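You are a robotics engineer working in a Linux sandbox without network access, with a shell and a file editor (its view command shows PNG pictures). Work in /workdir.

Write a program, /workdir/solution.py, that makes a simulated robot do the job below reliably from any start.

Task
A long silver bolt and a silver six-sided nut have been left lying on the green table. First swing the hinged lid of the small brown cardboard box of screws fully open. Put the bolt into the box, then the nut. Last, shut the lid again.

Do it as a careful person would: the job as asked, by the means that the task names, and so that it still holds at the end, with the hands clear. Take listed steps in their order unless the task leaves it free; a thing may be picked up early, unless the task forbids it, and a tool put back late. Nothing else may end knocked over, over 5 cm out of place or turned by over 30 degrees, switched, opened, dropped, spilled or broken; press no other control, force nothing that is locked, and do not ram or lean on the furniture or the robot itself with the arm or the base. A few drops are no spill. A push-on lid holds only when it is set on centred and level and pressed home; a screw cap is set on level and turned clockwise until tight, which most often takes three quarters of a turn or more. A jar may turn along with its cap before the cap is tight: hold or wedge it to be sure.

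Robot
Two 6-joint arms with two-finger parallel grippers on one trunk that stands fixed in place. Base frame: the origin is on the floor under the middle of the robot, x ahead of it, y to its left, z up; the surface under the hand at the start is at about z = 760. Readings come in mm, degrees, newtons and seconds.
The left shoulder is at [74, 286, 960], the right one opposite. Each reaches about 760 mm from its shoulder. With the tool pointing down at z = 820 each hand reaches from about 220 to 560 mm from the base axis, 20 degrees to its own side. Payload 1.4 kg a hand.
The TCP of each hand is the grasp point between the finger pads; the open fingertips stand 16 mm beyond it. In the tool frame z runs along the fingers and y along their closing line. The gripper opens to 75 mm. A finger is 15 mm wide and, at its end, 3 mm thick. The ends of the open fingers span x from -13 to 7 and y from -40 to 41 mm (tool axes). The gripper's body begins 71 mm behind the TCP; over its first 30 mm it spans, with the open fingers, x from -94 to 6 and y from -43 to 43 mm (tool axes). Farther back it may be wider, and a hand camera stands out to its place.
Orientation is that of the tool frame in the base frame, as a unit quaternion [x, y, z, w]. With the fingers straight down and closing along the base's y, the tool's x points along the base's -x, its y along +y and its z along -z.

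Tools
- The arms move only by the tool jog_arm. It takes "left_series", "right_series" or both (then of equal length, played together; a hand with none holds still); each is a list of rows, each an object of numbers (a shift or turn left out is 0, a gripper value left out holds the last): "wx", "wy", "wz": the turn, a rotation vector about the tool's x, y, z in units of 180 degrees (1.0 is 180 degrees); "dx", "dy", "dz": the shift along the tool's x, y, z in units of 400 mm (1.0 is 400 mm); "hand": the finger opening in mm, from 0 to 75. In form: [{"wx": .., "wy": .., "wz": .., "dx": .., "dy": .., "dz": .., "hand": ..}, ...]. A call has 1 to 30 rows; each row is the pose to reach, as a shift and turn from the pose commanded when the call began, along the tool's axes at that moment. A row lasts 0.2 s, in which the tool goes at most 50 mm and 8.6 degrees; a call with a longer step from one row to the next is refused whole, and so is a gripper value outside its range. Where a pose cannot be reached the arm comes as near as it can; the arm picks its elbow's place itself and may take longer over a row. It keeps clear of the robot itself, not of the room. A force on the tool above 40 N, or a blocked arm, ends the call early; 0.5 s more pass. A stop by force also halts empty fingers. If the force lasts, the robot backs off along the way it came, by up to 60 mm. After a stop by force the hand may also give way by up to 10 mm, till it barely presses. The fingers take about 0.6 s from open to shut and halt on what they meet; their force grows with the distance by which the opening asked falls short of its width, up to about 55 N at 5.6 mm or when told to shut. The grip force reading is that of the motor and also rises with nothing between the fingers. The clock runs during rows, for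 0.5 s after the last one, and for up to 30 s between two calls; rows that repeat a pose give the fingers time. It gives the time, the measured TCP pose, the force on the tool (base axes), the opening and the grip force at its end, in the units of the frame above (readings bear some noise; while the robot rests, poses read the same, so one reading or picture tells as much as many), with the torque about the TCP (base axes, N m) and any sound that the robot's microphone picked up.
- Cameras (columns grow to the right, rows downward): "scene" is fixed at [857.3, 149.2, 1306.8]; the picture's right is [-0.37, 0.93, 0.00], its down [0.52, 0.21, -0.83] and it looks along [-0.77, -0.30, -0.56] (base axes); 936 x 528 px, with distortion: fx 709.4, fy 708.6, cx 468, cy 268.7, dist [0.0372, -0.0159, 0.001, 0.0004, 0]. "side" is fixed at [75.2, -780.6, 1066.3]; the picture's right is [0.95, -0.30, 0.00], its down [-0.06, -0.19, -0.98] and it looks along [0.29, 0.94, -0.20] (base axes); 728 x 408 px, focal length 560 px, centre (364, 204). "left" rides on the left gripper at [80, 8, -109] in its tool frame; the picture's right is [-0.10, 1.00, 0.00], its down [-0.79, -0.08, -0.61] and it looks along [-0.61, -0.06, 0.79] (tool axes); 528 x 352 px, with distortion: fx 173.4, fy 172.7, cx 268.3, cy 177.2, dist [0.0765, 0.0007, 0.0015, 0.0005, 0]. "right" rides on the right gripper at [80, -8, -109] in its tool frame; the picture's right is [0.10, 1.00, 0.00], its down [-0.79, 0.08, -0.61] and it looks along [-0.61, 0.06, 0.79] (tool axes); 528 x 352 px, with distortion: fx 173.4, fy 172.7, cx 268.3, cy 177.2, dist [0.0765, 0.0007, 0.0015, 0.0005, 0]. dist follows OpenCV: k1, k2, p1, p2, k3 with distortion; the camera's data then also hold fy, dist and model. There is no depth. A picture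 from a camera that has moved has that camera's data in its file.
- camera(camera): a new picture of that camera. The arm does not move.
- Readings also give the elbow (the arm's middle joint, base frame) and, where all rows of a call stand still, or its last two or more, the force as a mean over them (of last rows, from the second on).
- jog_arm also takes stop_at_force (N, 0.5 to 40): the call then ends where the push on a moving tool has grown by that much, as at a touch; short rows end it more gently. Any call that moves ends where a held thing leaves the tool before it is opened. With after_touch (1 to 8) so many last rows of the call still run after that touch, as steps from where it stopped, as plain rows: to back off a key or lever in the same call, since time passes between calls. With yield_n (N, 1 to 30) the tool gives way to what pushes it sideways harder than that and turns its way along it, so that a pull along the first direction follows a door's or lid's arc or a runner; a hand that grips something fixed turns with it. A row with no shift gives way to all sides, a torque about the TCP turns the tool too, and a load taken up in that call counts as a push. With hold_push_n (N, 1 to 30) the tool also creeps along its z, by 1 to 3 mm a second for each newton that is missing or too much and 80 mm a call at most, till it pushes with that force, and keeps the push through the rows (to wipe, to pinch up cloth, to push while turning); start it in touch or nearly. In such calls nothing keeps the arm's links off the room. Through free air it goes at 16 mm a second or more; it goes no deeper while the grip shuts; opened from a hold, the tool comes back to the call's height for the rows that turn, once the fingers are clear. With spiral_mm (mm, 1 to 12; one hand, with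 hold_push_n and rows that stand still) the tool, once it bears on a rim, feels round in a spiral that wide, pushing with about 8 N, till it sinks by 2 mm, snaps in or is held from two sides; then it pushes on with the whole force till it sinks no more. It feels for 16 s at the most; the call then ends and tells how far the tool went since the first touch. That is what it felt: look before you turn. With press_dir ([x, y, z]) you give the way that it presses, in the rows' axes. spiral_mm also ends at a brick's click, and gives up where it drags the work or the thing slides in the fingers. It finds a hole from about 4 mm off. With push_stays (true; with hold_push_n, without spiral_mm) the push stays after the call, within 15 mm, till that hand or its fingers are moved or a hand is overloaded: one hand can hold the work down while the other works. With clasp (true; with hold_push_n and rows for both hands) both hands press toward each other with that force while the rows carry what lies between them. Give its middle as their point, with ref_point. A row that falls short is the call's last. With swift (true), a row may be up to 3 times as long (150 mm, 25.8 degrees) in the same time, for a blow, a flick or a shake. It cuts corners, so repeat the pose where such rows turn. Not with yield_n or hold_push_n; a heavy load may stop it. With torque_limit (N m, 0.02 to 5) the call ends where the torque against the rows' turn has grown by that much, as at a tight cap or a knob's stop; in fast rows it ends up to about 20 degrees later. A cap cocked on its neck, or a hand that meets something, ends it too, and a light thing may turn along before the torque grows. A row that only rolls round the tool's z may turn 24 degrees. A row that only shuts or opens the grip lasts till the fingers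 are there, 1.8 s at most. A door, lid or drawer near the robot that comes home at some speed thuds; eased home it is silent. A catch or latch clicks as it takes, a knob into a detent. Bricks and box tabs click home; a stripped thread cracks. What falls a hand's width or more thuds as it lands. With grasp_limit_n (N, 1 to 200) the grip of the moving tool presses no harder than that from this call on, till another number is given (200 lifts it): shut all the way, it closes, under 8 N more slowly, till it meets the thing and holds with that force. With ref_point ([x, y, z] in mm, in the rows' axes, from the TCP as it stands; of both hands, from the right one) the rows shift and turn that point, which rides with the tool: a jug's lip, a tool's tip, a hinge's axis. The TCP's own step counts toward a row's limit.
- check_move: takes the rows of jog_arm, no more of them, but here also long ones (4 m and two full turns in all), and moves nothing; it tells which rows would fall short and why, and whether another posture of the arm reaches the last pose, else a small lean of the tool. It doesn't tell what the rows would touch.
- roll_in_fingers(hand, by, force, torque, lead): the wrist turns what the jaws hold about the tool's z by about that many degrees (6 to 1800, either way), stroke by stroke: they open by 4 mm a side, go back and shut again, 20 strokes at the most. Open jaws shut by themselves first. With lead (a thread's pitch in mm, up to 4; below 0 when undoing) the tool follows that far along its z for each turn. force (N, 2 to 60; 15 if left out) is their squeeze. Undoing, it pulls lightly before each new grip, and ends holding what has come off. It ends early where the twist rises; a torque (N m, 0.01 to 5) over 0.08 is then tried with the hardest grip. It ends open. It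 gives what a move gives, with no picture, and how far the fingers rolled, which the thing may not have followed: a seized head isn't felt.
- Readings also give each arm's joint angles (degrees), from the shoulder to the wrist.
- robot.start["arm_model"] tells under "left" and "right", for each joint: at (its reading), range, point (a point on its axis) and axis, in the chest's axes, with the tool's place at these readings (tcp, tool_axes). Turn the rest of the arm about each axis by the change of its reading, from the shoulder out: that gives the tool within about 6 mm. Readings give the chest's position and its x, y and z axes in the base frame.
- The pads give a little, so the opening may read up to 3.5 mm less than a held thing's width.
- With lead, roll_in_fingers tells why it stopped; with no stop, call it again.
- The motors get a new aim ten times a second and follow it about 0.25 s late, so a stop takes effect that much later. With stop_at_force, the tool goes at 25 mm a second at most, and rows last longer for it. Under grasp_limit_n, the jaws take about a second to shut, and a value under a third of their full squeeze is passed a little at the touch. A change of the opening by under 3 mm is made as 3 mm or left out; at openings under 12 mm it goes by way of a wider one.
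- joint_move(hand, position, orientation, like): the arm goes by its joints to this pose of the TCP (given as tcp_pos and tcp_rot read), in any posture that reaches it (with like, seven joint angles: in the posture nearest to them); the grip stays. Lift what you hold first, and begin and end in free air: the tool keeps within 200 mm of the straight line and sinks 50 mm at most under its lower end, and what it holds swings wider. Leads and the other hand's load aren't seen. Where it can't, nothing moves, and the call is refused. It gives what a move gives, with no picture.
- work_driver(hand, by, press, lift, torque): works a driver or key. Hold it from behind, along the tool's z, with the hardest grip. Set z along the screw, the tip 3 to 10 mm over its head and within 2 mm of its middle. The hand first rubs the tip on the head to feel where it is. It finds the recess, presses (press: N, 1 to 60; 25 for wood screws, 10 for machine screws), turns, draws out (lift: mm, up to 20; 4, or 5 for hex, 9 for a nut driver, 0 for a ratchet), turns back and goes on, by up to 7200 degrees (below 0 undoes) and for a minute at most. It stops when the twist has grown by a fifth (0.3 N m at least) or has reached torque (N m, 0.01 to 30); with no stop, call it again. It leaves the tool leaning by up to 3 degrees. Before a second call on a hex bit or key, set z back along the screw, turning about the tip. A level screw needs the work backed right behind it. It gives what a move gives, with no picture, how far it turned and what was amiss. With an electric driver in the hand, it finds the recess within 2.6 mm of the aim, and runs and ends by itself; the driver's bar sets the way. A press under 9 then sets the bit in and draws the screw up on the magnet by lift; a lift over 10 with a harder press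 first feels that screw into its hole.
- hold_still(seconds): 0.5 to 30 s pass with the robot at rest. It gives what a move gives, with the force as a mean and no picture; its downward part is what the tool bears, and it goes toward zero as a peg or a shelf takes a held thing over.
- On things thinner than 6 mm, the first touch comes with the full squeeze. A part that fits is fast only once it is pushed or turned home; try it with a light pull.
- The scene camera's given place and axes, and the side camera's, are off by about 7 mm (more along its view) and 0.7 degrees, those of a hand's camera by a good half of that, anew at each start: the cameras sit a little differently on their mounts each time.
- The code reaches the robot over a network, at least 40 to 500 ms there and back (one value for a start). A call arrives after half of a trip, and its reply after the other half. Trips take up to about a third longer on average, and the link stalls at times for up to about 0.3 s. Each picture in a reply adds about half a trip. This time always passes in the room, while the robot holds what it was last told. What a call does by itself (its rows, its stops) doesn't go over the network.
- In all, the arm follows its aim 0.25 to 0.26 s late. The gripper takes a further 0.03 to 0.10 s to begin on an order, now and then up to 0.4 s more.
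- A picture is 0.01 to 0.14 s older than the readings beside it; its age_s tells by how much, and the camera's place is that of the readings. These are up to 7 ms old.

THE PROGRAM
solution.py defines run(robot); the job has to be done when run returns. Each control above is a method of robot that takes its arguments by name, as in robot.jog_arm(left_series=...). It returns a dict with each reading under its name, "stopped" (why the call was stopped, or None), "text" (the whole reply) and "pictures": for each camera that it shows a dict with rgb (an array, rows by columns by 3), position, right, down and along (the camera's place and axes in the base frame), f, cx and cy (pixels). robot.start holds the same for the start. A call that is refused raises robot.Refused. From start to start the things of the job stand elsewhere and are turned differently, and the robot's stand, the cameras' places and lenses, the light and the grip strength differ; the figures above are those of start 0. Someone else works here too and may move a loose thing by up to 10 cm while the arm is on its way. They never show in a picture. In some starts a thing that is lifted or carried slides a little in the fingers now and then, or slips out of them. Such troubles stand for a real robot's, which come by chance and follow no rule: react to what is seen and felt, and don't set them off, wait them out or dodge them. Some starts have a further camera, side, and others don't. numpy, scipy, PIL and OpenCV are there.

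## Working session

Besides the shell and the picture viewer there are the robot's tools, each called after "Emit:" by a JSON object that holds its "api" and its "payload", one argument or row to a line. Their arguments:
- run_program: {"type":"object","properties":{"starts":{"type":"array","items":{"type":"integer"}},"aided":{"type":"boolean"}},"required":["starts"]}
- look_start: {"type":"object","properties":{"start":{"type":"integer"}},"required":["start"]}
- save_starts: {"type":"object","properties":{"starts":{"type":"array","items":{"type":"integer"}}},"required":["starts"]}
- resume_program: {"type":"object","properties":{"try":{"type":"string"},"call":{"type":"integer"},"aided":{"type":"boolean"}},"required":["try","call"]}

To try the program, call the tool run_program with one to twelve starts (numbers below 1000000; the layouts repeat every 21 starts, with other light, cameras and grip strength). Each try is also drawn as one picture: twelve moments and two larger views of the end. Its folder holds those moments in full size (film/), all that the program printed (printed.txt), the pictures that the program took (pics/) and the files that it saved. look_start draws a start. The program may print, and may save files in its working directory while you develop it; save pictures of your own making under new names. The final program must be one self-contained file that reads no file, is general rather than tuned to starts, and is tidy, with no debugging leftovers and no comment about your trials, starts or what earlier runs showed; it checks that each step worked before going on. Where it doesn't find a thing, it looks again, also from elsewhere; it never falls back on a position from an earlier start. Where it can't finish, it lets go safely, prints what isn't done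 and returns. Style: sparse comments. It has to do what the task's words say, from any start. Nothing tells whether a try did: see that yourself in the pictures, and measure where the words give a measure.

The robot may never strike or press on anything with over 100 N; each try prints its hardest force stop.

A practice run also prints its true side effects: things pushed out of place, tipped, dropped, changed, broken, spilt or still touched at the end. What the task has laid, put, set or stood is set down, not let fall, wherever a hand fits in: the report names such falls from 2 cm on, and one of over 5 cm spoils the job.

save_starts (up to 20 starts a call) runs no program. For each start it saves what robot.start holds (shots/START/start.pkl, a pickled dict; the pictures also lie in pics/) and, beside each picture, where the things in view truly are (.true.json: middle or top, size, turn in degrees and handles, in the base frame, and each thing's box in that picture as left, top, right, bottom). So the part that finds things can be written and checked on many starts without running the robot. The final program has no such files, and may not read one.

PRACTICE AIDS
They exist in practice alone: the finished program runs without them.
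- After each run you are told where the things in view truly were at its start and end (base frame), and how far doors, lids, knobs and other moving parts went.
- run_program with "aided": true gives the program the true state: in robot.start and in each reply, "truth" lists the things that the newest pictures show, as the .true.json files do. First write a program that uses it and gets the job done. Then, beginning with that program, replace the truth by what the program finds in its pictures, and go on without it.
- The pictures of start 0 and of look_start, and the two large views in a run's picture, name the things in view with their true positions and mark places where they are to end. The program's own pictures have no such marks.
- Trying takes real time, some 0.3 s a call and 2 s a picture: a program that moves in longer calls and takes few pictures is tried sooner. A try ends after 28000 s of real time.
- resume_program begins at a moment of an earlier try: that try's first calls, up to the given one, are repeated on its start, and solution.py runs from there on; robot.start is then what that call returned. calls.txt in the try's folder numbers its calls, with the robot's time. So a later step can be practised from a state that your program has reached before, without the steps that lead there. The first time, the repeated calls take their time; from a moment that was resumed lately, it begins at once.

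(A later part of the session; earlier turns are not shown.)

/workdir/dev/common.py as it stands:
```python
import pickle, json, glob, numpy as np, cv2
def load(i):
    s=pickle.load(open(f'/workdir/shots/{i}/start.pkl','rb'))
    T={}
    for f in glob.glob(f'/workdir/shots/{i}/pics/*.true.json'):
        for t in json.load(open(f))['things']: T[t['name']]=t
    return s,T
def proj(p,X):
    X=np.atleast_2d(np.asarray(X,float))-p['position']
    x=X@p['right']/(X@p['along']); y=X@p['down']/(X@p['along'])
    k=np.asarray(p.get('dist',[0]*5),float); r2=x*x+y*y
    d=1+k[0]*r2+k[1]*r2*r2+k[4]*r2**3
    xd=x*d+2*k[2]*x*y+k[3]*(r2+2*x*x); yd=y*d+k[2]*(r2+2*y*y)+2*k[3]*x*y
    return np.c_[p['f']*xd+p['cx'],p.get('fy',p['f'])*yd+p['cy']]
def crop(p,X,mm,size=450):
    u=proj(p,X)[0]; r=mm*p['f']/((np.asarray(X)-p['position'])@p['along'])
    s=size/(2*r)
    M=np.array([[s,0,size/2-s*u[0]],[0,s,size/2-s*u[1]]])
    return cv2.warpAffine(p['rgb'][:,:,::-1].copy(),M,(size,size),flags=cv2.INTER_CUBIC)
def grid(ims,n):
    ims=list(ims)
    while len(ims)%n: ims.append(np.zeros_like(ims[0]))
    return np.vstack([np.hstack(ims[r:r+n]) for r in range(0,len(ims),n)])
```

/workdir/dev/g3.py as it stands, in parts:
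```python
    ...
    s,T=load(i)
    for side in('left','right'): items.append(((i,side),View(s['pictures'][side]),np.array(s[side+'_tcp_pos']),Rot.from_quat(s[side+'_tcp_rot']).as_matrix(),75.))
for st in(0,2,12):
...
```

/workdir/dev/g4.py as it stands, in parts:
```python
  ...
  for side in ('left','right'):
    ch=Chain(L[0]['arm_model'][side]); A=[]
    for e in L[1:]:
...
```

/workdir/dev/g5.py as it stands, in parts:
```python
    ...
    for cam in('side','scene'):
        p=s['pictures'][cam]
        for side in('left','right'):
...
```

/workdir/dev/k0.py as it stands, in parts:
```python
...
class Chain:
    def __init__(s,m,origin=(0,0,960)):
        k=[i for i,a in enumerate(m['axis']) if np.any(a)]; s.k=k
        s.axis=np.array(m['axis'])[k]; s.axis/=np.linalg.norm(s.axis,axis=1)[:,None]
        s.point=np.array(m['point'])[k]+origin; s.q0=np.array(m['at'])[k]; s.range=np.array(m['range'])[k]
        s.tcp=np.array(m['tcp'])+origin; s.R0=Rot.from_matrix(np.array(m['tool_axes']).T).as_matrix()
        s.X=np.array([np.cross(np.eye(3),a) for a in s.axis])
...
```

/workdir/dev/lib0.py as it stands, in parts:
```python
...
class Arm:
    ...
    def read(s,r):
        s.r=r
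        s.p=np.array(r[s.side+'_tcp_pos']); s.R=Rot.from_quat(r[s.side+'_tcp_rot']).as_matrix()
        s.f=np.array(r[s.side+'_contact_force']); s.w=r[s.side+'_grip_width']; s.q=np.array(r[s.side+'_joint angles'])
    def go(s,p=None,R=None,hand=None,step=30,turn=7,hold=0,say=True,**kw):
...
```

View /workdir/dev/a0.png

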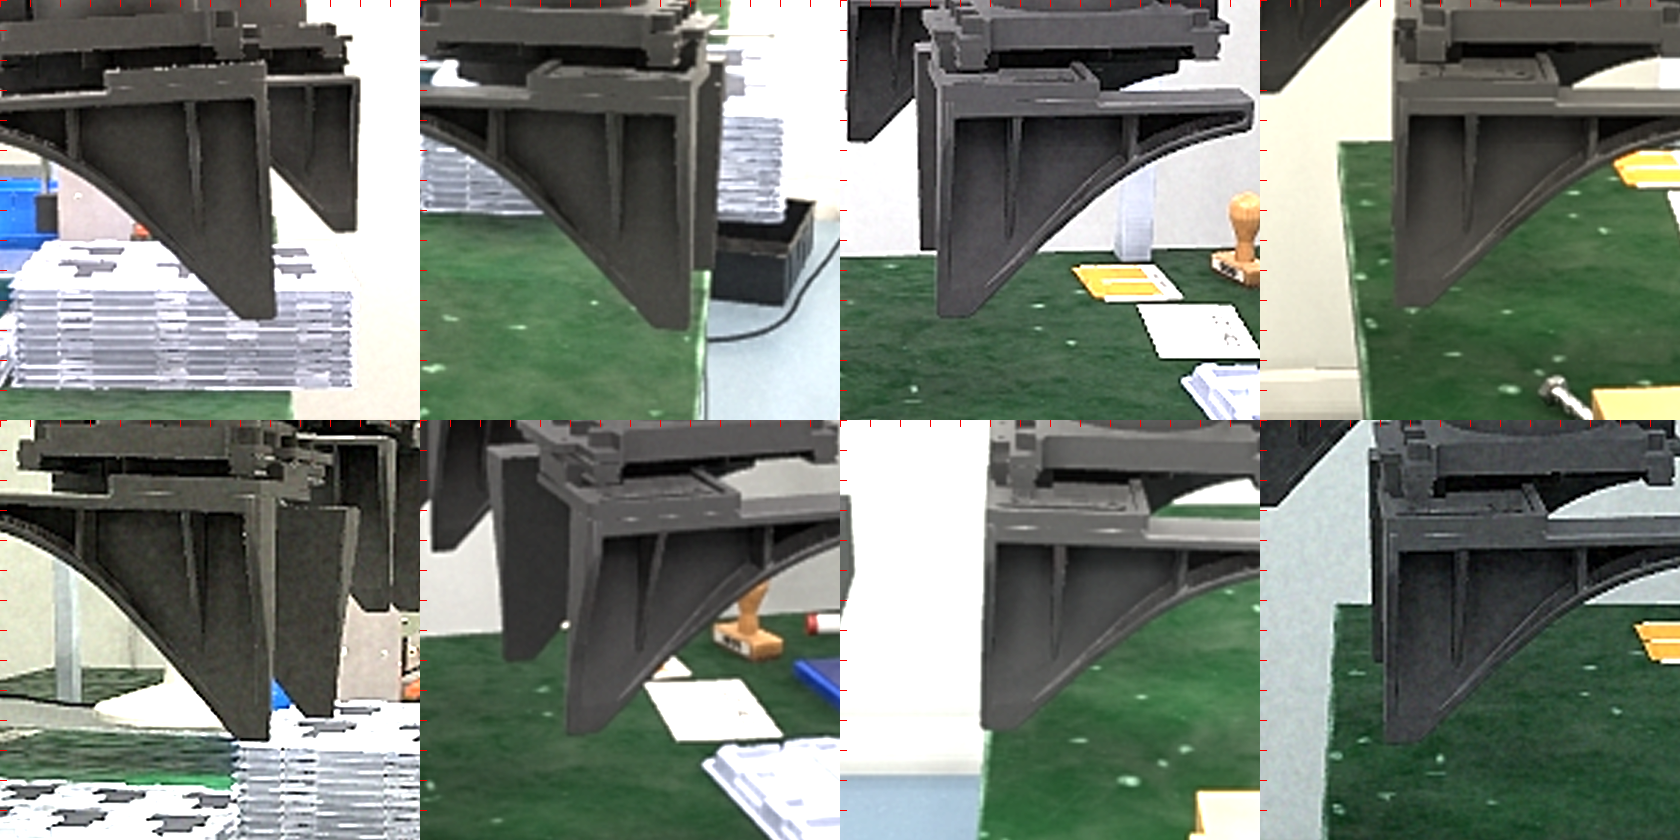

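```bash
cd /workdir/dev; df -h . | tail -1; cat > p1_geom.py <<'E'
"""Open the box of screws, put the bolt and then the nut into it, and shut it.

Lengths are in mm, angles in degrees. The box's frame has its origin under the middle of
the box, x from the tab toward the hinge and y along the hinge.
"""
import cv2
import numpy as np
from scipy.ndimage import distance_transform_edt, map_coordinates
from scipy.spatial.transform import Rotation

TABLE = 760.0
UP = np.array([0.0, 0.0, 1.0])
SIDES = {"left": 1, "right": -1}

BOX = np.array([36.0, 56.0, 50.0])  # half depth, half length, height
HINGE = np.array([BOX[0], 0.0, BOX[2]])
TAB_REACH, TAB_HALF, CARD = 44.0, 12.0, 1.2
LID_OPEN = 115.0

WIDE = 75.0
TIP = np.array([1.5, 0.0, 16.0])
# A finger's outline as its hand camera sees it; y counts outward from the pad.
FINGER_OUTLINE = np.array([[9.0, 15.6, -36.8], [9.0, 6.4, -14.3], [8.4, 1.2, 16.9],
                           [3.1, 0.0, 16.0], [-6.0, 0.0, 15.4], [-37.9, 1.2, -21.5]])
# Slices through a finger: z, front x, thickness. Its back is at x = 7.
FINGER_SLICES = [(16, -4, 2), (6, -13, 3), (-4, -22, 5), (-14, -32, 7), (-24, -41, 11),
                 (-34, -52, 16), (-44, -72, 21), (-52, -96, 26), (-64, -96, 28)]
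# Blocks of the hand above the fingers: lowest and highest corner.
HAND_BLOCKS = [((-94, -46, -88), (8, 46, -62)), ((-90, -30, -115), (-10, 30, -88)),
               ((-76, -32, -200), (-12, 32, -115))]


class Stuck(Exception):
    """A step could not be done."""


def rot(axis, angle):
    return Rotation.from_euler(axis, angle, degrees=True).as_matrix()


def turn(vector):
    return Rotation.from_rotvec(vector, degrees=True).as_matrix()


def turn_of(matrix):
    return Rotation.from_matrix(matrix).as_rotvec(degrees=True)


def aim(yaw, pitch=0.0, roll=0.0):
    """Fingers down and the camera behind them, facing yaw; pitch swings the tips forward."""
    return rot("z", yaw) @ rot("y", -pitch) @ rot("x", roll) @ np.diag([-1.0, 1.0, -1.0])


def norm(v):
    return np.linalg.norm(v, axis=-1)


def ramp(x, zero, one):
    return np.clip((x - zero) / (one - zero), 0, 1)


def wrap(angle, period=360.0):
    return (angle + period / 2) % period - period / 2


def sample(image, u):
    if image.ndim == 3:
        return np.stack([sample(image[..., c], u) for c in range(3)], -1)
    return map_coordinates(image, [u[..., 1], u[..., 0]], order=1, mode="nearest")


def on_lid(radius, angle, along=0.0):
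    return HINGE + rot("y", angle) @ [-radius, along, 0.0]


def box_quads(angle):
    """Four walls, the floor, the lid and its tab."""
    a, b, h = BOX
    foot = np.array([[-a, -b], [a, -b], [a, b], [-a, b]])
    tab = np.array([[-TAB_REACH, -TAB_HALF], [-a, -TAB_HALF], [-a, TAB_HALF], [-TAB_REACH, TAB_HALF]])
    quads = [[[*p, 0], [*q, 0], [*q, h], [*p, h]] for p, q in zip(foot, np.roll(foot, -1, 0))]
    quads.append(np.c_[foot, np.zeros(4)])
    quads += [(np.c_[flap, np.full(4, h + CARD)] - HINGE) @ rot("y", angle).T + HINGE for flap in (foot, tab)]
    return np.array(quads, float)


def box_edges(angle):
    """Points along the box's edges, and the edges' directions there."""
    quads = box_quads(angle)
    lid, tab = quads[5:]
    ends = [(wall[0], wall[k]) for wall in quads[:4] for k in (1, 3)]
    outline = [*lid, tab[2], tab[3], tab[0], tab[1], lid[0]]
    ends += zip(outline, outline[1:])
    if angle > 6:
        ends += [(quads[i, 3], quads[i, 2]) for i in (0, 2, 3)]
    points, directions = [], []
    for a, b in ends:
        length = norm(b - a)
        steps = np.linspace(2.5, length - 2.5, max(2, int(length / 3.5)))
        points += [a + s * (b - a) / length for s in steps]
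        directions += [(b - a) / length] * len(steps)
    return np.array(points), np.array(directions)


def first_hit(quads, eye, points):
    """The share of the way from eye to each point at which a quad is met."""
    corner = quads[:, 0]
    e1, e2 = quads[:, 1] - corner, quads[:, 3] - corner
    normal, ray = np.cross(e1, e2), points - eye
    t = ((corner - eye) * normal).sum(1) / (ray @ normal.T + 1e-9)
    hit = eye + t[..., None] * ray[:, None] - corner
    a, b = ((hit * e).sum(-1) / (e * e).sum(1) for e in (e1, e2))
    return np.where((t > 0) & (abs(a - 0.5) <= 0.5) & (abs(b - 0.5) <= 0.5), t, np.inf).min(1)


def block_corners(low, high):
    return np.array([[x, y, z] for x in (low[0], high[0]) for y in (low[1], high[1]) for z in (low[2], high[2])], float)


class Chain:
    """Kinematics of one arm, for one posture or a stack of them."""

    def __init__(self, model, chest, chest_axes):
        self.used = [i for i, axis in enumerate(model["axis"]) if np.any(axis)]
        axes = Rotation.from_matrix(np.transpose(chest_axes)).as_matrix()
        self.axis = np.array(model["axis"])[self.used] @ axes.T
        self.axis /= norm(self.axis)[:, None]
        self.point = np.array(model["point"])[self.used] @ axes.T + chest
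        self.home = np.array(model["at"])[self.used]
        self.limits = np.array(model["range"])[self.used].T
        self.tcp = axes @ model["tcp"] + chest
        self.tool = axes @ Rotation.from_matrix(np.transpose(model["tool_axes"])).as_matrix()
        self.skew = np.array([np.cross(np.eye(3), a) for a in self.axis])

    def joints(self, q):
        angle = np.radians(q - self.home)[..., None, None]
        turns = np.eye(3) + np.sin(angle) * self.skew + (1 - np.cos(angle)) * (self.skew @ self.skew)
        R = np.broadcast_to(np.eye(3), q.shape[:-1] + (3, 3))
        shift, axes, points = 0.0, [], []
        for j in range(6):
            axes.append(R @ self.axis[j])
            points.append(R @ self.point[j] + shift)
            R = R @ turns[..., j, :, :]
            shift = points[-1] - R @ self.point[j]
        return R @ self.tcp + shift, R @ self.tool, axes, points

    def forward(self, q):
        return self.joints(q)[:2]

    def inverse(self, p, R, seed):
        """Joint angles for a pose, and how far they stay from their limits (below 0: out of reach)."""
        q = np.array(np.broadcast_to(seed, np.shape(p)[:-1] + (6,)), float)
        for _ in range(16):
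            at, axes_at, axes, points = self.joints(q)
            axes, points = np.stack(axes, -2), np.stack(points, -2)
            Jt = np.concatenate([np.radians(np.cross(axes, at[..., None, :] - points)), axes], -1)
            twist = turn_of((R @ axes_at.swapaxes(-1, -2)).reshape(-1, 3, 3)).reshape(at.shape)
            error = np.concatenate([p - at, twist], -1)
            if norm(error).max() < 0.02:
                break
            step = np.linalg.solve(Jt @ Jt.swapaxes(-1, -2) + 0.002 * np.eye(6), Jt @ error[..., None])[..., 0]
            q += step / np.maximum(1, abs(step).max(-1, keepdims=True) / 30)
        margin = np.minimum(q - self.limits[0], self.limits[1] - q).min(-1)
        return q, np.where(norm(error) < 0.5, margin, -99.0)


class Belief:
    """Kalman filter over the errors of joints and cameras, and over the box's place and lid."""

    def __init__(self):
        self.x, self.P, self.index = np.zeros(0), np.zeros((0, 0)), {}

    def add(self, name, sigma):
        n = len(self.x)
        self.index[name] = np.arange(n, n + len(sigma))
        self.x, self.P = np.pad(self.x, (0, len(sigma))), np.pad(self.P, (0, len(sigma)))
        self.loosen(name, sigma)

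    def get(self, name, x=None):
        return (self.x if x is None else x)[self.index[name]]

    def loosen(self, name, sigma, keep=1.0):
        i = self.index[name]
        self.x[i] *= keep
        self.P[i] *= keep
        self.P[:, i] *= keep
        self.P[i, i] += np.square(sigma)

    def reset(self, name, value, sigma):
        self.loosen(name, sigma, keep=0.0)
        self.x[self.index[name]] = value

    def fit(self, names, match, reaches, start=None):
        """Match a model to a picture, searching less far each round.

        match(x, reach) gives a function for the misses in pixels, and their weights.
        Returns the new state and covariance, without adopting them.
        """
        i = np.concatenate([self.index[name] for name in names])
        prior = np.linalg.inv(self.P[np.ix_(i, i)])
        x = (self.x if start is None else start).copy()
        nudges = 0.01 * np.eye(len(x))[i]
        for reach in reaches:
            miss, weight = match(x, reach)
            for _ in range(3):
                r = miss(x)
                J = np.array([miss(x + nudge) - r for nudge in nudges]) / 0.01
                w = weight / (1 + (4 * r / reach) ** 2) ** 2
                information = prior + (J * w) @ J.T
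                x[i] -= np.linalg.solve(information, J @ (w * r) + prior @ (x - self.x)[i])
        gain = self.P[:, i] @ prior
        shrink = self.P[np.ix_(i, i)] - np.linalg.inv(information)
        P = self.P - gain @ shrink @ gain.T
        return self.x + gain @ (x - self.x)[i], (P + P.T) / 2

    def surprise(self, x):
        return float((x - self.x) @ np.linalg.solve(self.P, x - self.x))

    def box(self, x=None):
        u, v, yaw = self.get("box", x)
        return np.array([u, v, TABLE]), rot("z", yaw)

    def lid(self, x=None):
        return float(self.get("lid", x)[0])
E
cat > p2_arm.py <<'E'


class Arm:
    """One arm. Its poses are true poses, as far as the belief knows them; q are joint readings."""

    DRAG = np.array([0.12, 0.72, 0.42, 0.38, 0.3, 0.4])  # how far friction holds each joint back
    PLAY = np.array([0.2, 0.3, 0.35, 0.6, 0.5, 0.7])

    def __init__(self, robot, side, belief):
        self.robot, self.side, self.sign, self.belief = robot, side, SIDES[side], belief
        start = robot.start
        self.chain = Chain(start["arm_model"][side], np.array(start["chest position"]), start["chest axes"])
        picture = start["pictures"][side]
        tool = Rotation.from_quat(start[side + "_tcp_rot"]).as_matrix()
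        self.eye = np.array([80.0, 7.5 * self.sign, -109.0])
        self.eye_axes = View.axes_of(picture) @ tool
        belief.add(side + " joints", [1.5, 1.5, 1.5, 2.2, 2.0, 2.2])
        belief.add(side + " play", self.PLAY)
        belief.add(side + " camera", [3.5, 3.5, 3.5, 0.45, 0.45, 0.45])
        self.read(start)
        self.command, self.heading, self.grip = self.q.copy(), np.zeros(6), self.opening

    def read(self, reply):
        self.q = np.array(reply[self.side + "_joint angles"])[self.chain.used]
        self.opening = reply[self.side + "_grip_width"]
        self.force = np.array(reply[self.side + "_contact_force"])

    def offset(self, x=None):
        return self.belief.get(self.side + " joints", x) + self.belief.get(self.side + " play", x)

    def pose(self, q=None, x=None):
        return self.chain.forward((self.q if q is None else np.asarray(q)) + self.offset(x))

    def point(self, in_tool=TIP):
        p, R = self.pose()
        return p + R @ in_tool

    def mount(self, x=None):
        error = self.belief.get(self.side + " camera", x)
        return self.eye + error[:3], self.eye_axes @ turn(error[3:]).T

    def solve(self, point, R, in_tool=TIP, seed=None):
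        """Readings that bring a point of the tool to a place, and their margin to the limits."""
        p = point - R @ in_tool
        if seed is None:
            toward = p - self.chain.point[0]
            azimuth = np.degrees(np.arctan2(toward[..., 1], toward[..., 0]))
            facing = np.degrees(np.arctan2(-R[..., 1, 0], -R[..., 0, 0]))
            seed = np.zeros(p.shape[:-1] + (6,)) + [0, 35, 90, 55, 90, 0]
            seed[..., 0] = azimuth * np.sign(self.chain.axis[0, 2])
            seed[..., 5] = wrap(facing - azimuth) * self.sign
        q, _ = self.chain.inverse(p, R, seed)
        reached = norm(self.chain.forward(q)[0] - p) < 1
        q = q - self.offset()
        margin = np.minimum(q - self.chain.limits[0], self.chain.limits[1] - q).min(-1)
        return q, np.where(reached, margin, -99.0)

    def line(self, point, R, in_tool=TIP, start=None):
        """Readings along a straight way, or None where it is out of reach."""
        start = self.q if start is None else start
        p0, R0 = self.pose(start)
        p0, twist = p0 + R0 @ in_tool, turn_of(R @ R0.T)
        n = int(max(norm(point - p0) / 15, norm(twist) / 8)) + 1
        share = np.arange(1, n + 1)[:, None] / n
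        q, margin = self.solve(p0 + share * (point - p0), turn(share * twist) @ R0, in_tool, start)
        return q if margin.min() > 0 else None

    def between(self, waypoints, step):
        rows, last = [], self.q
        for q in waypoints:
            p, R = self.chain.forward(np.linspace(last, q, 5))
            length = norm(np.diff(p, axis=0)).max() * 4
            angle = norm(turn_of(R[1:] @ R[:-1].swapaxes(1, 2))).max() * 4
            rows += list(np.linspace(last, q, int(max(length / step, angle / 5)) + 2)[1:])
            last = q
        return rows

    def follow(self, waypoints, step=25.0, grip=None, rest=0, **options):
        """Go through the waypoints, leading each joint by its drag. Returns why it was stopped, if it was."""
        self.grip = self.grip if grip is None else float(grip)
        rows = self.between(waypoints, step)
        rows += rows[-1:] * rest
        for first in range(0, len(rows), 30):
            lead, last, commands = self.command - self.q, self.q.copy(), []
            for q in rows[first:first + 30]:
                moving = abs(q - last) > 0.12
                heading = np.where(moving, np.sign(q - last), self.heading)
                lead = np.where(heading != self.heading, heading * self.DRAG, lead)
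                last, self.heading = np.where(moving, q, last), heading
                commands.append(last + lead)
            stopped = self.send(np.array(commands), options)
            if stopped:
                return stopped
        return None

    def send(self, commands, options):
        p0, R0 = self.chain.forward(self.command)
        p, R = self.chain.forward(commands)
        values = np.c_[(p - p0) @ R0 / 400, turn_of(R0.T @ R) / 180]
        rows = [dict(zip(("dx", "dy", "dz", "wx", "wy", "wz"), v.tolist()), hand=self.grip) for v in values]
        before = self.q
        reply = self.robot.jog_arm(**{self.side + "_series": rows}, **options)
        self.read(reply)
        self.command = commands[-1]
        if reply["stopped"] or abs(self.command - self.q).max() > 3.5:
            self.command, self.heading = self.q.copy(), np.zeros(6)
        keep = np.exp(-(norm(self.q - before) + 0.5) / 60)
        self.belief.loosen(self.side + " play", self.PLAY * np.sqrt(1 - keep ** 2), keep)
        return reply["stopped"]

    def set_grip(self, opening, **options):
        self.grip = float(opening)
        return self.send(np.array([self.command] * 3), options)

    def go(self, point, R, in_tool=TIP, step=25.0, within=None, **options):
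        """Straight move, corrected until the point is within the given distance."""
        for _ in range(4):
            way = self.line(point, R, in_tool)
            if way is None:
                raise Stuck("a pose is out of reach")
            stopped = self.follow(way, step, **options)
            if stopped or within is None or norm(self.point(in_tool) - point) < within:
                return stopped
        return None
E
cat > p3_view.py <<'E'


class View:
    """A picture, its colour classes and its camera's pose."""

    def __init__(self, name, picture, belief, arm=None):
        self.name, self.belief, self.arm = name, belief, arm
        self.rgb = picture["rgb"].astype(np.float32)
        self.given = np.array(picture["position"], float), self.axes_of(picture)
        self.focal = np.array([picture["f"], picture.get("fy", picture["f"])])
        self.centre = np.array([picture["cx"], picture["cy"]])
        self.dist = np.array(picture.get("dist", np.zeros(5)), float)
        self.smooth = cv2.GaussianBlur(self.rgb, (0, 0), 0.8)
        r, g, b = np.moveaxis(self.smooth + 4, 2, 0)
        self.brown = ramp(1 - b / g, 0.09, 0.15) * ramp(b / g, 0.42, 0.52) * ramp(r / g, 0.9, 0.99) * ramp(r / g, 1.55, 1.42)
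        self.green = ramp(g / np.maximum(r, b), 1.04, 1.12)
        self.hidden = np.zeros(g.shape, np.float32)
        self.unknowns = [name + " camera"]
        if arm:
            self.q, self.opening = arm.q, arm.opening
            self.unknowns += [name + " joints", name + " play"]
            self.mask_hand()
        elif self.unknowns[0] not in belief.index:
            belief.add(self.unknowns[0], [7, 7, 7, 0.6, 0.6, 0.6])

    @staticmethod
    def axes_of(picture):
        return Rotation.from_matrix([picture["right"], picture["down"], picture["along"]]).as_matrix()

    def pose(self, x=None):
        if self.arm:
            (p, R), (eye, axes) = self.arm.pose(self.q, x), self.arm.mount(x)
            return p + R @ eye, axes @ R.T
        error = self.belief.get(self.name + " camera", x)
        return self.given[0] + error[:3], self.given[1] @ turn(error[3:]).T

    def pose_to_box(self, x=None):
        (eye, axes), (origin, R) = self.pose(x), self.belief.box(x)
        return (eye - origin) @ R, axes @ R

    def pixels(self, points, pose):
        local = (points - pose[0]) @ pose[1].T
        depth = np.maximum(local[..., 2], 0.2 * norm(local) + 1e-6)
        x, y = local[..., 0] / depth, local[..., 1] / depth
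        k1, k2, p1, p2, _ = self.dist
        r2 = x * x + y * y
        radial = 1 + np.minimum(r2, 4) * (k1 + k2 * np.minimum(r2, 4))
        bent = [x * radial + 2 * p1 * x * y + p2 * (r2 + 2 * x * x), y * radial + p1 * (r2 + 2 * y * y) + 2 * p2 * x * y]
        return np.stack(bent, -1) * self.focal + self.centre

    def ground(self, pixel, height):
        """Where the ray through a pixel meets the plane at this height over the table."""
        flat = cv2.undistortPoints(((pixel - self.centre) / self.focal).reshape(1, 1, 2), np.eye(3), self.dist)
        eye, axes = self.pose()
        ray = np.append(flat, 1) @ axes
        return eye + ray * (TABLE + height - eye[2]) / min(ray[2], -1e-3)

    def visible(self, u):
        inside = (u > 3).all(-1) & (u < np.array(self.green.shape[::-1]) - 4).all(-1)
        return inside & (sample(self.hidden, u) < 0.5)

    def fill(self, shapes, pose):
        mask = np.zeros(self.green.shape, np.uint8)
        for shape in shapes:
            corners = np.rint(np.clip(self.pixels(shape, pose), -2000, 2000) * 16).astype(np.int32)
            cv2.fillConvexPoly(mask, cv2.convexHull(corners), 1, shift=4)
        return mask

    def mask_hand(self, spare=4):
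        shapes = [block_corners(*block) for block in HAND_BLOCKS]
        for side in (1, -1):
            rings = [[[x, side * (self.opening / 2 + y), z] for x in (front, 8) for y in (0, thick)]
                     for z, front, thick in FINGER_SLICES]
            shapes += [np.array(a + b) for a, b in zip(rings, rings[1:])]
        mask = self.fill(shapes, self.arm.mount())
        self.hidden = cv2.dilate(mask, np.ones((2 * spare + 1,) * 2, np.uint8)).astype(np.float32)

    def box_mask(self, x=None, angle=None):
        quads = box_quads(self.belief.lid(x) if angle is None else angle)
        return self.fill(np.concatenate([quads, (quads + np.roll(quads, 1, 1)) / 2], 1), self.pose_to_box(x))

    def normals(self, points, directions, pose):
        u = self.pixels(points, pose)
        along = self.pixels(points + 0.05 * directions, pose) - u
        return u, along[:, ::-1] * [-1, 1] / (norm(along)[:, None] + 1e-9)


def find_edges(u, normal, reach, contrast):
    """Search along each normal for the strongest edge; gives its pixel and its strength.

    contrast(inner, before, after, outer) gives the size of the step and how far it is of the right kind.
    """
    steps = np.arange(-reach, reach + 0.1, 0.5)
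    line = u[:, None] + steps[:, None] * normal[:, None]
    size, kind = contrast(*(line + d * normal[:, None] for d in (-2.5, -0.7, 0.7, 2.5)))
    score = size * kind * np.exp(-0.3 * (steps / reach) ** 2)
    rows, window = np.arange(len(u)), np.arange(-2, 3)
    best = np.clip(score.argmax(1), 2, len(steps) - 3)
    near = size[rows[:, None], best[:, None] + window] ** 3 + 1e-9
    offset = steps[best] + 0.5 * (near @ window) / near.sum(1)
    return u + offset[:, None] * normal, score[rows, best]


def fit_fingers(view):
    """Learn how the hand camera sits on its mount, from the fingers' outlines."""
    arm, belief = view.arm, view.belief
    points, directions = [], []
    for side in (1, -1):
        outline = FINGER_OUTLINE * [1, side, 1] + [0, side * view.opening / 2, 0]
        for a, b, n in zip(outline, outline[1:], (9, 12, 2, 2, 12)):
            points += [a + (i + 0.5) / n * (b - a) for i in range(n)]
            directions += [side * (b - a) / norm(b - a)] * n
    points, directions = np.array(points), np.array(directions)
    dark = ramp(view.smooth[..., 1], 140, 110)
    finger = (1 - view.green) * (1 - view.brown) * dark
    chroma = view.smooth @ np.float32([-0.5, 1, -0.5])

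    def contrast(inner, before, after, outer):
        size = np.maximum(sample(chroma, after) - sample(chroma, before), 0)
        return size, sample(finger, inner) * sample(view.green * dark, outer)

    def match(x, reach):
        u, normal = view.normals(points, directions, arm.mount(x))
        found, score = find_edges(u, normal, reach, contrast)
        return lambda x: ((view.pixels(points, arm.mount(x)) - found) * normal).sum(1), ramp(score, 1, 3)

    name = arm.side + " camera"
    i = belief.index[name][:3]
    shifts = np.mgrid[-12:13:1.5, -12:13:1.5, -12:13:1.5].reshape(3, -1).T
    normal = view.normals(points, directions, arm.mount())[1]
    u = view.pixels(points - shifts[:, None], arm.mount())
    score = (sample(finger, u - 1.5 * normal) - sample(finger, u + 1.5 * normal)).sum(1)
    score -= 0.3 * (shifts @ np.linalg.inv(belief.P[np.ix_(i, i)]) * shifts).sum(1)
    start = belief.x.copy()
    start[i] += shifts[score.argmax()]
    x, P = belief.fit([name], match, (3, 2, 2), start)
    miss, weight = match(x, 2)
    good = (weight * (abs(miss(x)) < 0.8)).mean()
    if good > 0.2:
        belief.x, belief.P = x, P
        view.mask_hand()
    return good


def match_box(view, x, reach):
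    belief = view.belief
    angle, pose = belief.lid(x), view.pose_to_box(x)
    quads, eye = box_quads(angle), pose[0]
    points, directions = box_edges(angle)
    shown = first_hit(quads, eye, points) > 1 - 2.5 / norm(points - eye)
    points, directions = points[shown], directions[shown]
    u, normal = view.normals(points, directions, pose)
    across = np.cross(directions, points - eye)
    across *= (2 * np.sign(((view.pixels(points + across / 500, pose) - u) * normal).sum(1)) / norm(across))[:, None]
    ahead, behind = (np.isfinite(first_hit(quads, eye, points + d)) for d in (across, -across))
    normal[ahead & ~behind] *= -1
    outline = ahead != behind
    lid = points[:, 2] > BOX[2] + 0.1

    def contrast(inner, before, after, outer):
        size = norm(np.sqrt(sample(view.rgb, after)) - np.sqrt(sample(view.rgb, before)))
        beyond = sample(view.brown, outer)
        return size, sample(view.brown, inner) * np.where(outline[:, None], 1 - beyond, beyond)

    found, score = find_edges(u, normal, reach, contrast)
    shown = view.visible(found)

    def miss(x):
        swung = (points - HINGE) @ rot("y", belief.lid(x) - angle).T + HINGE
        moved = np.where(lid[:, None], swung, points)
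        return ((view.pixels(moved, view.pose_to_box(x)) - found) * normal).sum(1)

    return miss, ramp(score, 0.4, 1.2) * shown * np.where(outline, 1, 0.5), outline & shown


def cover(view, mask, reach):
    """The shift in pixels at which a mask covers the most cardboard, and how much that is."""
    left, top, w, h = cv2.boundingRect(mask)
    if w == 0:
        return np.zeros(2), 0.0
    gain = np.pad((1.4 * view.brown - 0.4 - 0.6 * view.green) * (1 - view.hidden), reach)
    sums = cv2.matchTemplate(gain[top:top + h + 2 * reach, left:left + w + 2 * reach],
                             mask[top:top + h, left:left + w].astype(np.float32), cv2.TM_CCORR)
    _, best, _, where = cv2.minMaxLoc(sums)
    return np.array(where, float) - reach, best


def fit_box(view, angles=()):
    """Refine the belief on the box's edges, trying the given lid angles. Returns the share of its outline found."""
    belief = view.belief
    names = view.unknowns + ["box", "lid"]
    middle = np.array([0, 0, BOX[2] / 2])
    i = np.concatenate([belief.index[name] for name in names])
    at = view.pixels(middle, view.pose_to_box())
    J = np.array([view.pixels(middle, view.pose_to_box(belief.x + 0.01 * e)) - at for e in np.eye(len(belief.x))[i]]) / 0.01
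    reach = int(np.clip(4 + 3 * np.sqrt(np.diag(J.T @ belief.P[np.ix_(i, i)] @ J).max()), 6, 60))
    tried = [(*cover(view, view.box_mask(angle=a), reach), a) for a in angles or [belief.lid()]]
    shift, _, angle = max(tried, key=lambda t: t[1])
    if angles:
        belief.reset("lid", angle, 8.0)

    def match_middle(x, reach):
        return lambda x: view.pixels(middle, view.pose_to_box(x)) - at - shift, np.full(2, 0.2)

    start, _ = belief.fit(names, match_middle, [1e3])
    x, P = belief.fit(names, lambda x, reach: match_box(view, x, reach)[:2], (9, 7, 5, 3, 2, 2), start)
    miss, weight, outline = match_box(view, x, 2)
    good = ((abs(miss(x)) < 1) & (weight > 0.3))[outline].sum() / max(outline.sum(), 50)
    view.last = x, good, belief.surprise(x)
    if good > 0.6 and belief.surprise(x) < 60:
        belief.x, belief.P = x, P
        return good
    return 0.0


def search_box(view, angles):
    """Look for the box among all cardboard-coloured patches of a picture."""
    belief = view.belief
    saved = belief.x.copy(), belief.P.copy()
    patches = cv2.morphologyEx((view.brown * (1 - view.hidden) > 0.5).astype(np.uint8), cv2.MORPH_OPEN, np.ones((3, 3), np.uint8))
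    _, _, stats, centres = cv2.connectedComponentsWithStats(patches)
    options = []
    for area, centre in zip(stats[1:, cv2.CC_STAT_AREA], centres[1:]):
        spot = view.ground(centre, 35)
        size = area * (norm(spot - view.pose()[0]) / view.focal[0]) ** 2
        if size < 2000 or not (180 < spot[0] < 720 and abs(spot[1]) < 520):
            continue
        for yaw in range(-180, 180, 15):
            for angle in angles:
                belief.reset("box", [*spot[:2], yaw], [30, 30, 10])
                mask = view.box_mask(angle=angle)
                covered = cover(view, mask, 20)[1]
                options.append((covered / max(mask.sum(), area) - abs(yaw) / 1e4, spot, yaw, angle))
    for _, spot, yaw, angle in sorted(options, key=lambda o: -o[0])[:4]:
        belief.reset("box", [*spot[:2], yaw], [30, 30, 10])
        belief.reset("lid", angle, 8.0 if len(angles) > 1 else 1.0)
        if fit_box(view):
            return True
    belief.x, belief.P = saved
    return False
E
cat > t3.py <<'E'
from common import *
import time
for f in('p1_geom','p2_arm','p3_view'): exec(open(f+'.py').read())
np.set_printoptions(precision=1,suppress=True,linewidth=200)
class Rb: pass
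for i in range(40):
    s,T=load(i); rb=Rb(); rb.start=s; t=time.time()
    B=Belief(); B.add('box',[1,1,1]); B.add('lid',[1]); arms={k:Arm(rb,k,B) for k in SIDES}
    V={k:View(k,p,B,arms.get(k)) for k,p in s['pictures'].items()}
    gf=[fit_fingers(V[k]) for k in SIDES]
    ok=search_box(V['scene'],[0]); e0=B.get('box')-[*T['box of screws']['centre'][:2],0]
    g=[fit_box(V[k]) for k in('side','left','right')]
    print(i,np.array(gf)*10,ok,e0,np.array([V[k].last[1] for k in V])*10,np.array([V[k].last[2] for k in V]),B.get('box')-[*T['box of screws']['centre'][:2],0],B.get('lid'),'%.1f'%(time.time()-t))
E
python3 t3.py
```

```text
/dev/vda        252G  1.7G   80G   3% /
0 [4.5 4.3] True [-0.6 -2.  -0.1] [ 9.9 10.   9.5  9.9] [0.5 1.7 1.6 1.6] [-5.  -2.3 -0.1] [0.3] 0.6
1 [5.4 4.5] True [-7.4  6.5  0.1] [ 9.9 10.   9.8  9.9] [0.1 2.5 1.4 1.1] [-6.2  2.7 -0.1] [0.2] 0.5
2 [8.2 7.5] True [-1.8 -1.  -0.7] [9.2 9.8 9.9 9.9] [0.5 1.9 1.4 3.8] [-0.5  4.3 -0.6] [0.4] 0.5
3 [5.  4.3] True [-2.4 -5.7 -0.2] [9.7 9.9 9.8 9.5] [2.5 1.  4.  1.4] [-1.2 -0.5 -0.1] [0.2] 0.5
4 [4.2 5.9] True [2.3 3.3 0. ] [10.   9.8  9.9  9.2] [1.2 2.  0.5 1.3] [1.8 1.7 0.2] [0.6] 0.5
5 [5.4 4.9] True [ 5.1 20.8 -0.2] [ 9.1  9.8 10.  10. ] [4.9 2.3 1.7 3. ] [ 0.4  9.3 -0.2] [0.4] 0.5
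6 [5.9 5.3] True [-9.4 -5.4  0.3] [9.9 9.9 9.9 9.9] [0.9 1.1 3.8 2.8] [-5.4 -1.6  0. ] [0.4] 0.5
7 [4.5 3.9] True [ 3.1 -9.7  0.2] [9.5 9.9 9.9 7.7] [0.4 1.2 2.3 1. ] [ 1.3 -7.9  0.1] [0.5] 0.5
8 [5.  5.1] True [ -2.3 -21.   -0. ] [10. 10. 10. 10.] [3.7 2.2 2.1 4. ] [-3.2 -7.4  0. ] [0.3] 0.5
9 [4.5 6.1] True [ 0.3 -0.  -0.2] [10.  10.   9.9  9.4] [1.3 1.9 0.7 1.1] [-2.2  0.8 -0.1] [0.2] 0.6
10 [7.  4.3] True [ 4.   2.9 -0.3] [9.9 9.8 9.4 9.8] [0.8 2.2 0.3 2.2] [-1.2  3.   0. ] [0.5] 0.5
11 [5.4 4.4] True [-5.   2.6  0.4] [ 9.9 10.   9.9  9.9] [1.  2.4 1.2 2.3] [-2.   4.1  0.3] [0.7] 0.5
12 [3.6 1.9] True [-8.4  0.4  0. ] [10.   9.9 10.   9.9] [1.1 6.5 2.8 3.7] [1.8 3.6 0.1] [0.4] 0.5
13 [3.9 4.9] True [ 2.2  4.8 -0.1] [10.  10.   9.9  9.8] [2.3 1.3 0.5 0.7] [-2.4  2.2 -0. ] [0.3] 0.5
14 [5.  4.5] True [-5.2 -2.8 -0.1] [10.  10.   9.4  9.9] [0.6 0.8 5.2 1.1] [-3.4 -3.9 -0. ] [0.4] 0.5
15 [5.  5.5] True [10.4 -3.7 -0. ] [ 9.9 10.   7.8  9.8] [1.1 1.4 1.1 1. ] [ 3.5 -2.3  0.3] [0.5] 0.5
16 [7.4 5.6] True [-1.9  6.1 -0. ] [10.   9.9 10.   9.7] [0.8 1.8 1.1 2. ] [-5.6  0.9 -0.1] [0.2] 0.5
17 [5.1 3.8] True [-2.3  3.2  0. ] [ 9.9 10.   9.9  9.6] [1.3 0.7 0.2 1.4] [-1.5  1.4  0. ] [0.5] 0.8
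18 [3.1 0. ] True [ 1.3  7.4 -0.9] [ 9.7 10.   9.8  9.9] [2.6 1.9 2.8 1.6] [ 2.7  0.3 -0.3] [0.6] 0.6
19 [3.5 6.6] True [-1.5 -4.1 -0.2] [10.  10.  10.   9.6] [2.2 2.6 1.8 1.7] [-4.6 -0.5  0.2] [0.4] 0.5
20 [4.7 5.3] True [0.2 9.1 0.5] [ 9.7 10.   9.7 10. ] [2.5 2.5 1.  1.8] [0.2 1.9 0.5] [0.5] 0.6
21 [4.3 5.8] True [ 0.6 17.9 -0. ] [ 9.5 10.  10.   7.3] [0.9 2.  5.1 3.1] [-5.9  4.7 -0.1] [0.5] 0.5
22 [4.8 4.7] True [-4.6 -8.8  0.5] [10.  10.   9.9  9.5] [2.1 3.4 0.8 3.1] [-2.5 -1.1  0.3] [0.6] 0.5
23 [6.5 7.7] True [ 6.6  9.9 -0.7] [ 9.9 10.   9.6  9.9] [2.3 1.1 2.8 2.9] [-2.5 -0.1 -0. ] [0.6] 0.5
24 [3.8 4.9] True [-7.  -5.3  0.7] [10.  10.  10.   9.9] [0.6 1.3 3.5 2.4] [ 1.4 -1.7  0.4] [0.5] 0.6
25 [5.9 5.4] True [-1.9 -2.1  0.9] [9.4 9.9 9.2 9.5] [0.8 1.6 2.3 1.6] [-4.5 -0.4  0.6] [0.3] 0.5
26 [3.9 5.3] True [-14.1   0.1   0.7] [9.9 8.1 9.7 9.4] [0.5 0.7 1.7 2.9] [-2.8 -0.2  0.2] [0.5] 0.5
27 [5.7 5.9] True [ 0.9  9.8 -0.6] [ 9.9 10.   9.  10. ] [0.4 1.2 6.3 1.9] [-7.7  6.7 -0.1] [0.3] 0.5
28 [4.7 4.3] True [ 1.1  7.4 -0.3] [ 9.9 10.   9.8  9.8] [2.1 1.  2.  2.8] [-2.  -0.3 -0.2] [0.4] 0.5
29 [5.4 3.1] True [-17.4   1.1  -0.2] [ 9.9 10.  10.   9. ] [0.8 1.7 0.8 1. ] [-12.9   1.   -0.1] [0.3] 0.5
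30 [4.4 4.6] True [-2.9 -3.7  0.3] [9.5 8.9 9.8 9.9] [0.8 2.2 1.  0.7] [-5.3 -1.7  0. ] [0.3] 0.5
31 [6.5 3.8] True [ 4.   1.4 -0.3] [ 9.9  9.9 10.   9.9] [1.1 1.5 1.7 3.5] [ 0.1 -2.8 -0.2] [0.3] 0.5
32 [5.7 4.7] True [ 2.3 -1.2 -0. ] [10.  10.   9.   9.7] [0.8 1.6 0.8 0.5] [ 3.3 -0.4  0.2] [0.4] 0.5
33 [3.  4.2] True [-6.9 -2.8 -0.2] [10.  10.   9.9  9.9] [1.3 1.4 2.5 1.8] [-2.1 -2.1 -0. ] [0.4] 0.5
34 [4.2 5.6] True [-9.  -7.2 -0.4] [ 9.7 10.  10.   9.5] [0.7 0.7 1.1 0.9] [-5.3 -2.8 -0.5] [0.3] 0.5
35 [4.6 4. ] True [ 6.6 14.2  0.1] [ 9.5  9.9  9.6 10. ] [4.2 1.9 4.6 6.5] [1.7 2.  0.1] [0.4] 0.5
36 [3.8 4.1] True [-1.7  0.2  0.3] [9.9 9.9 9.8 9.9] [0.7 1.9 1.3 1.4] [-4.   3.   0.3] [0.3] 0.5
37 [7.5 5.9] True [-15.   -5.9   0.3] [10.  10.   9.5  9.7] [0.8 2.  0.5 4.5] [-5.7 -0.4  0.1] [0.5] 0.5
38 [4.6 4.9] True [ 6.  16.7  0.9] [ 9.6 10.   9.6  9.5] [0.5 1.3 1.3 3.3] [1.7 6.3 0.3] [0.4] 0.7
39 [4.1 4.2] True [11.5 -2.5 -0.2] [10.  10.  10.   9.9] [1.7 1.3 2.4 3. ] [ 0.8 -1.1 -0.1] [0.4] 0.5
```

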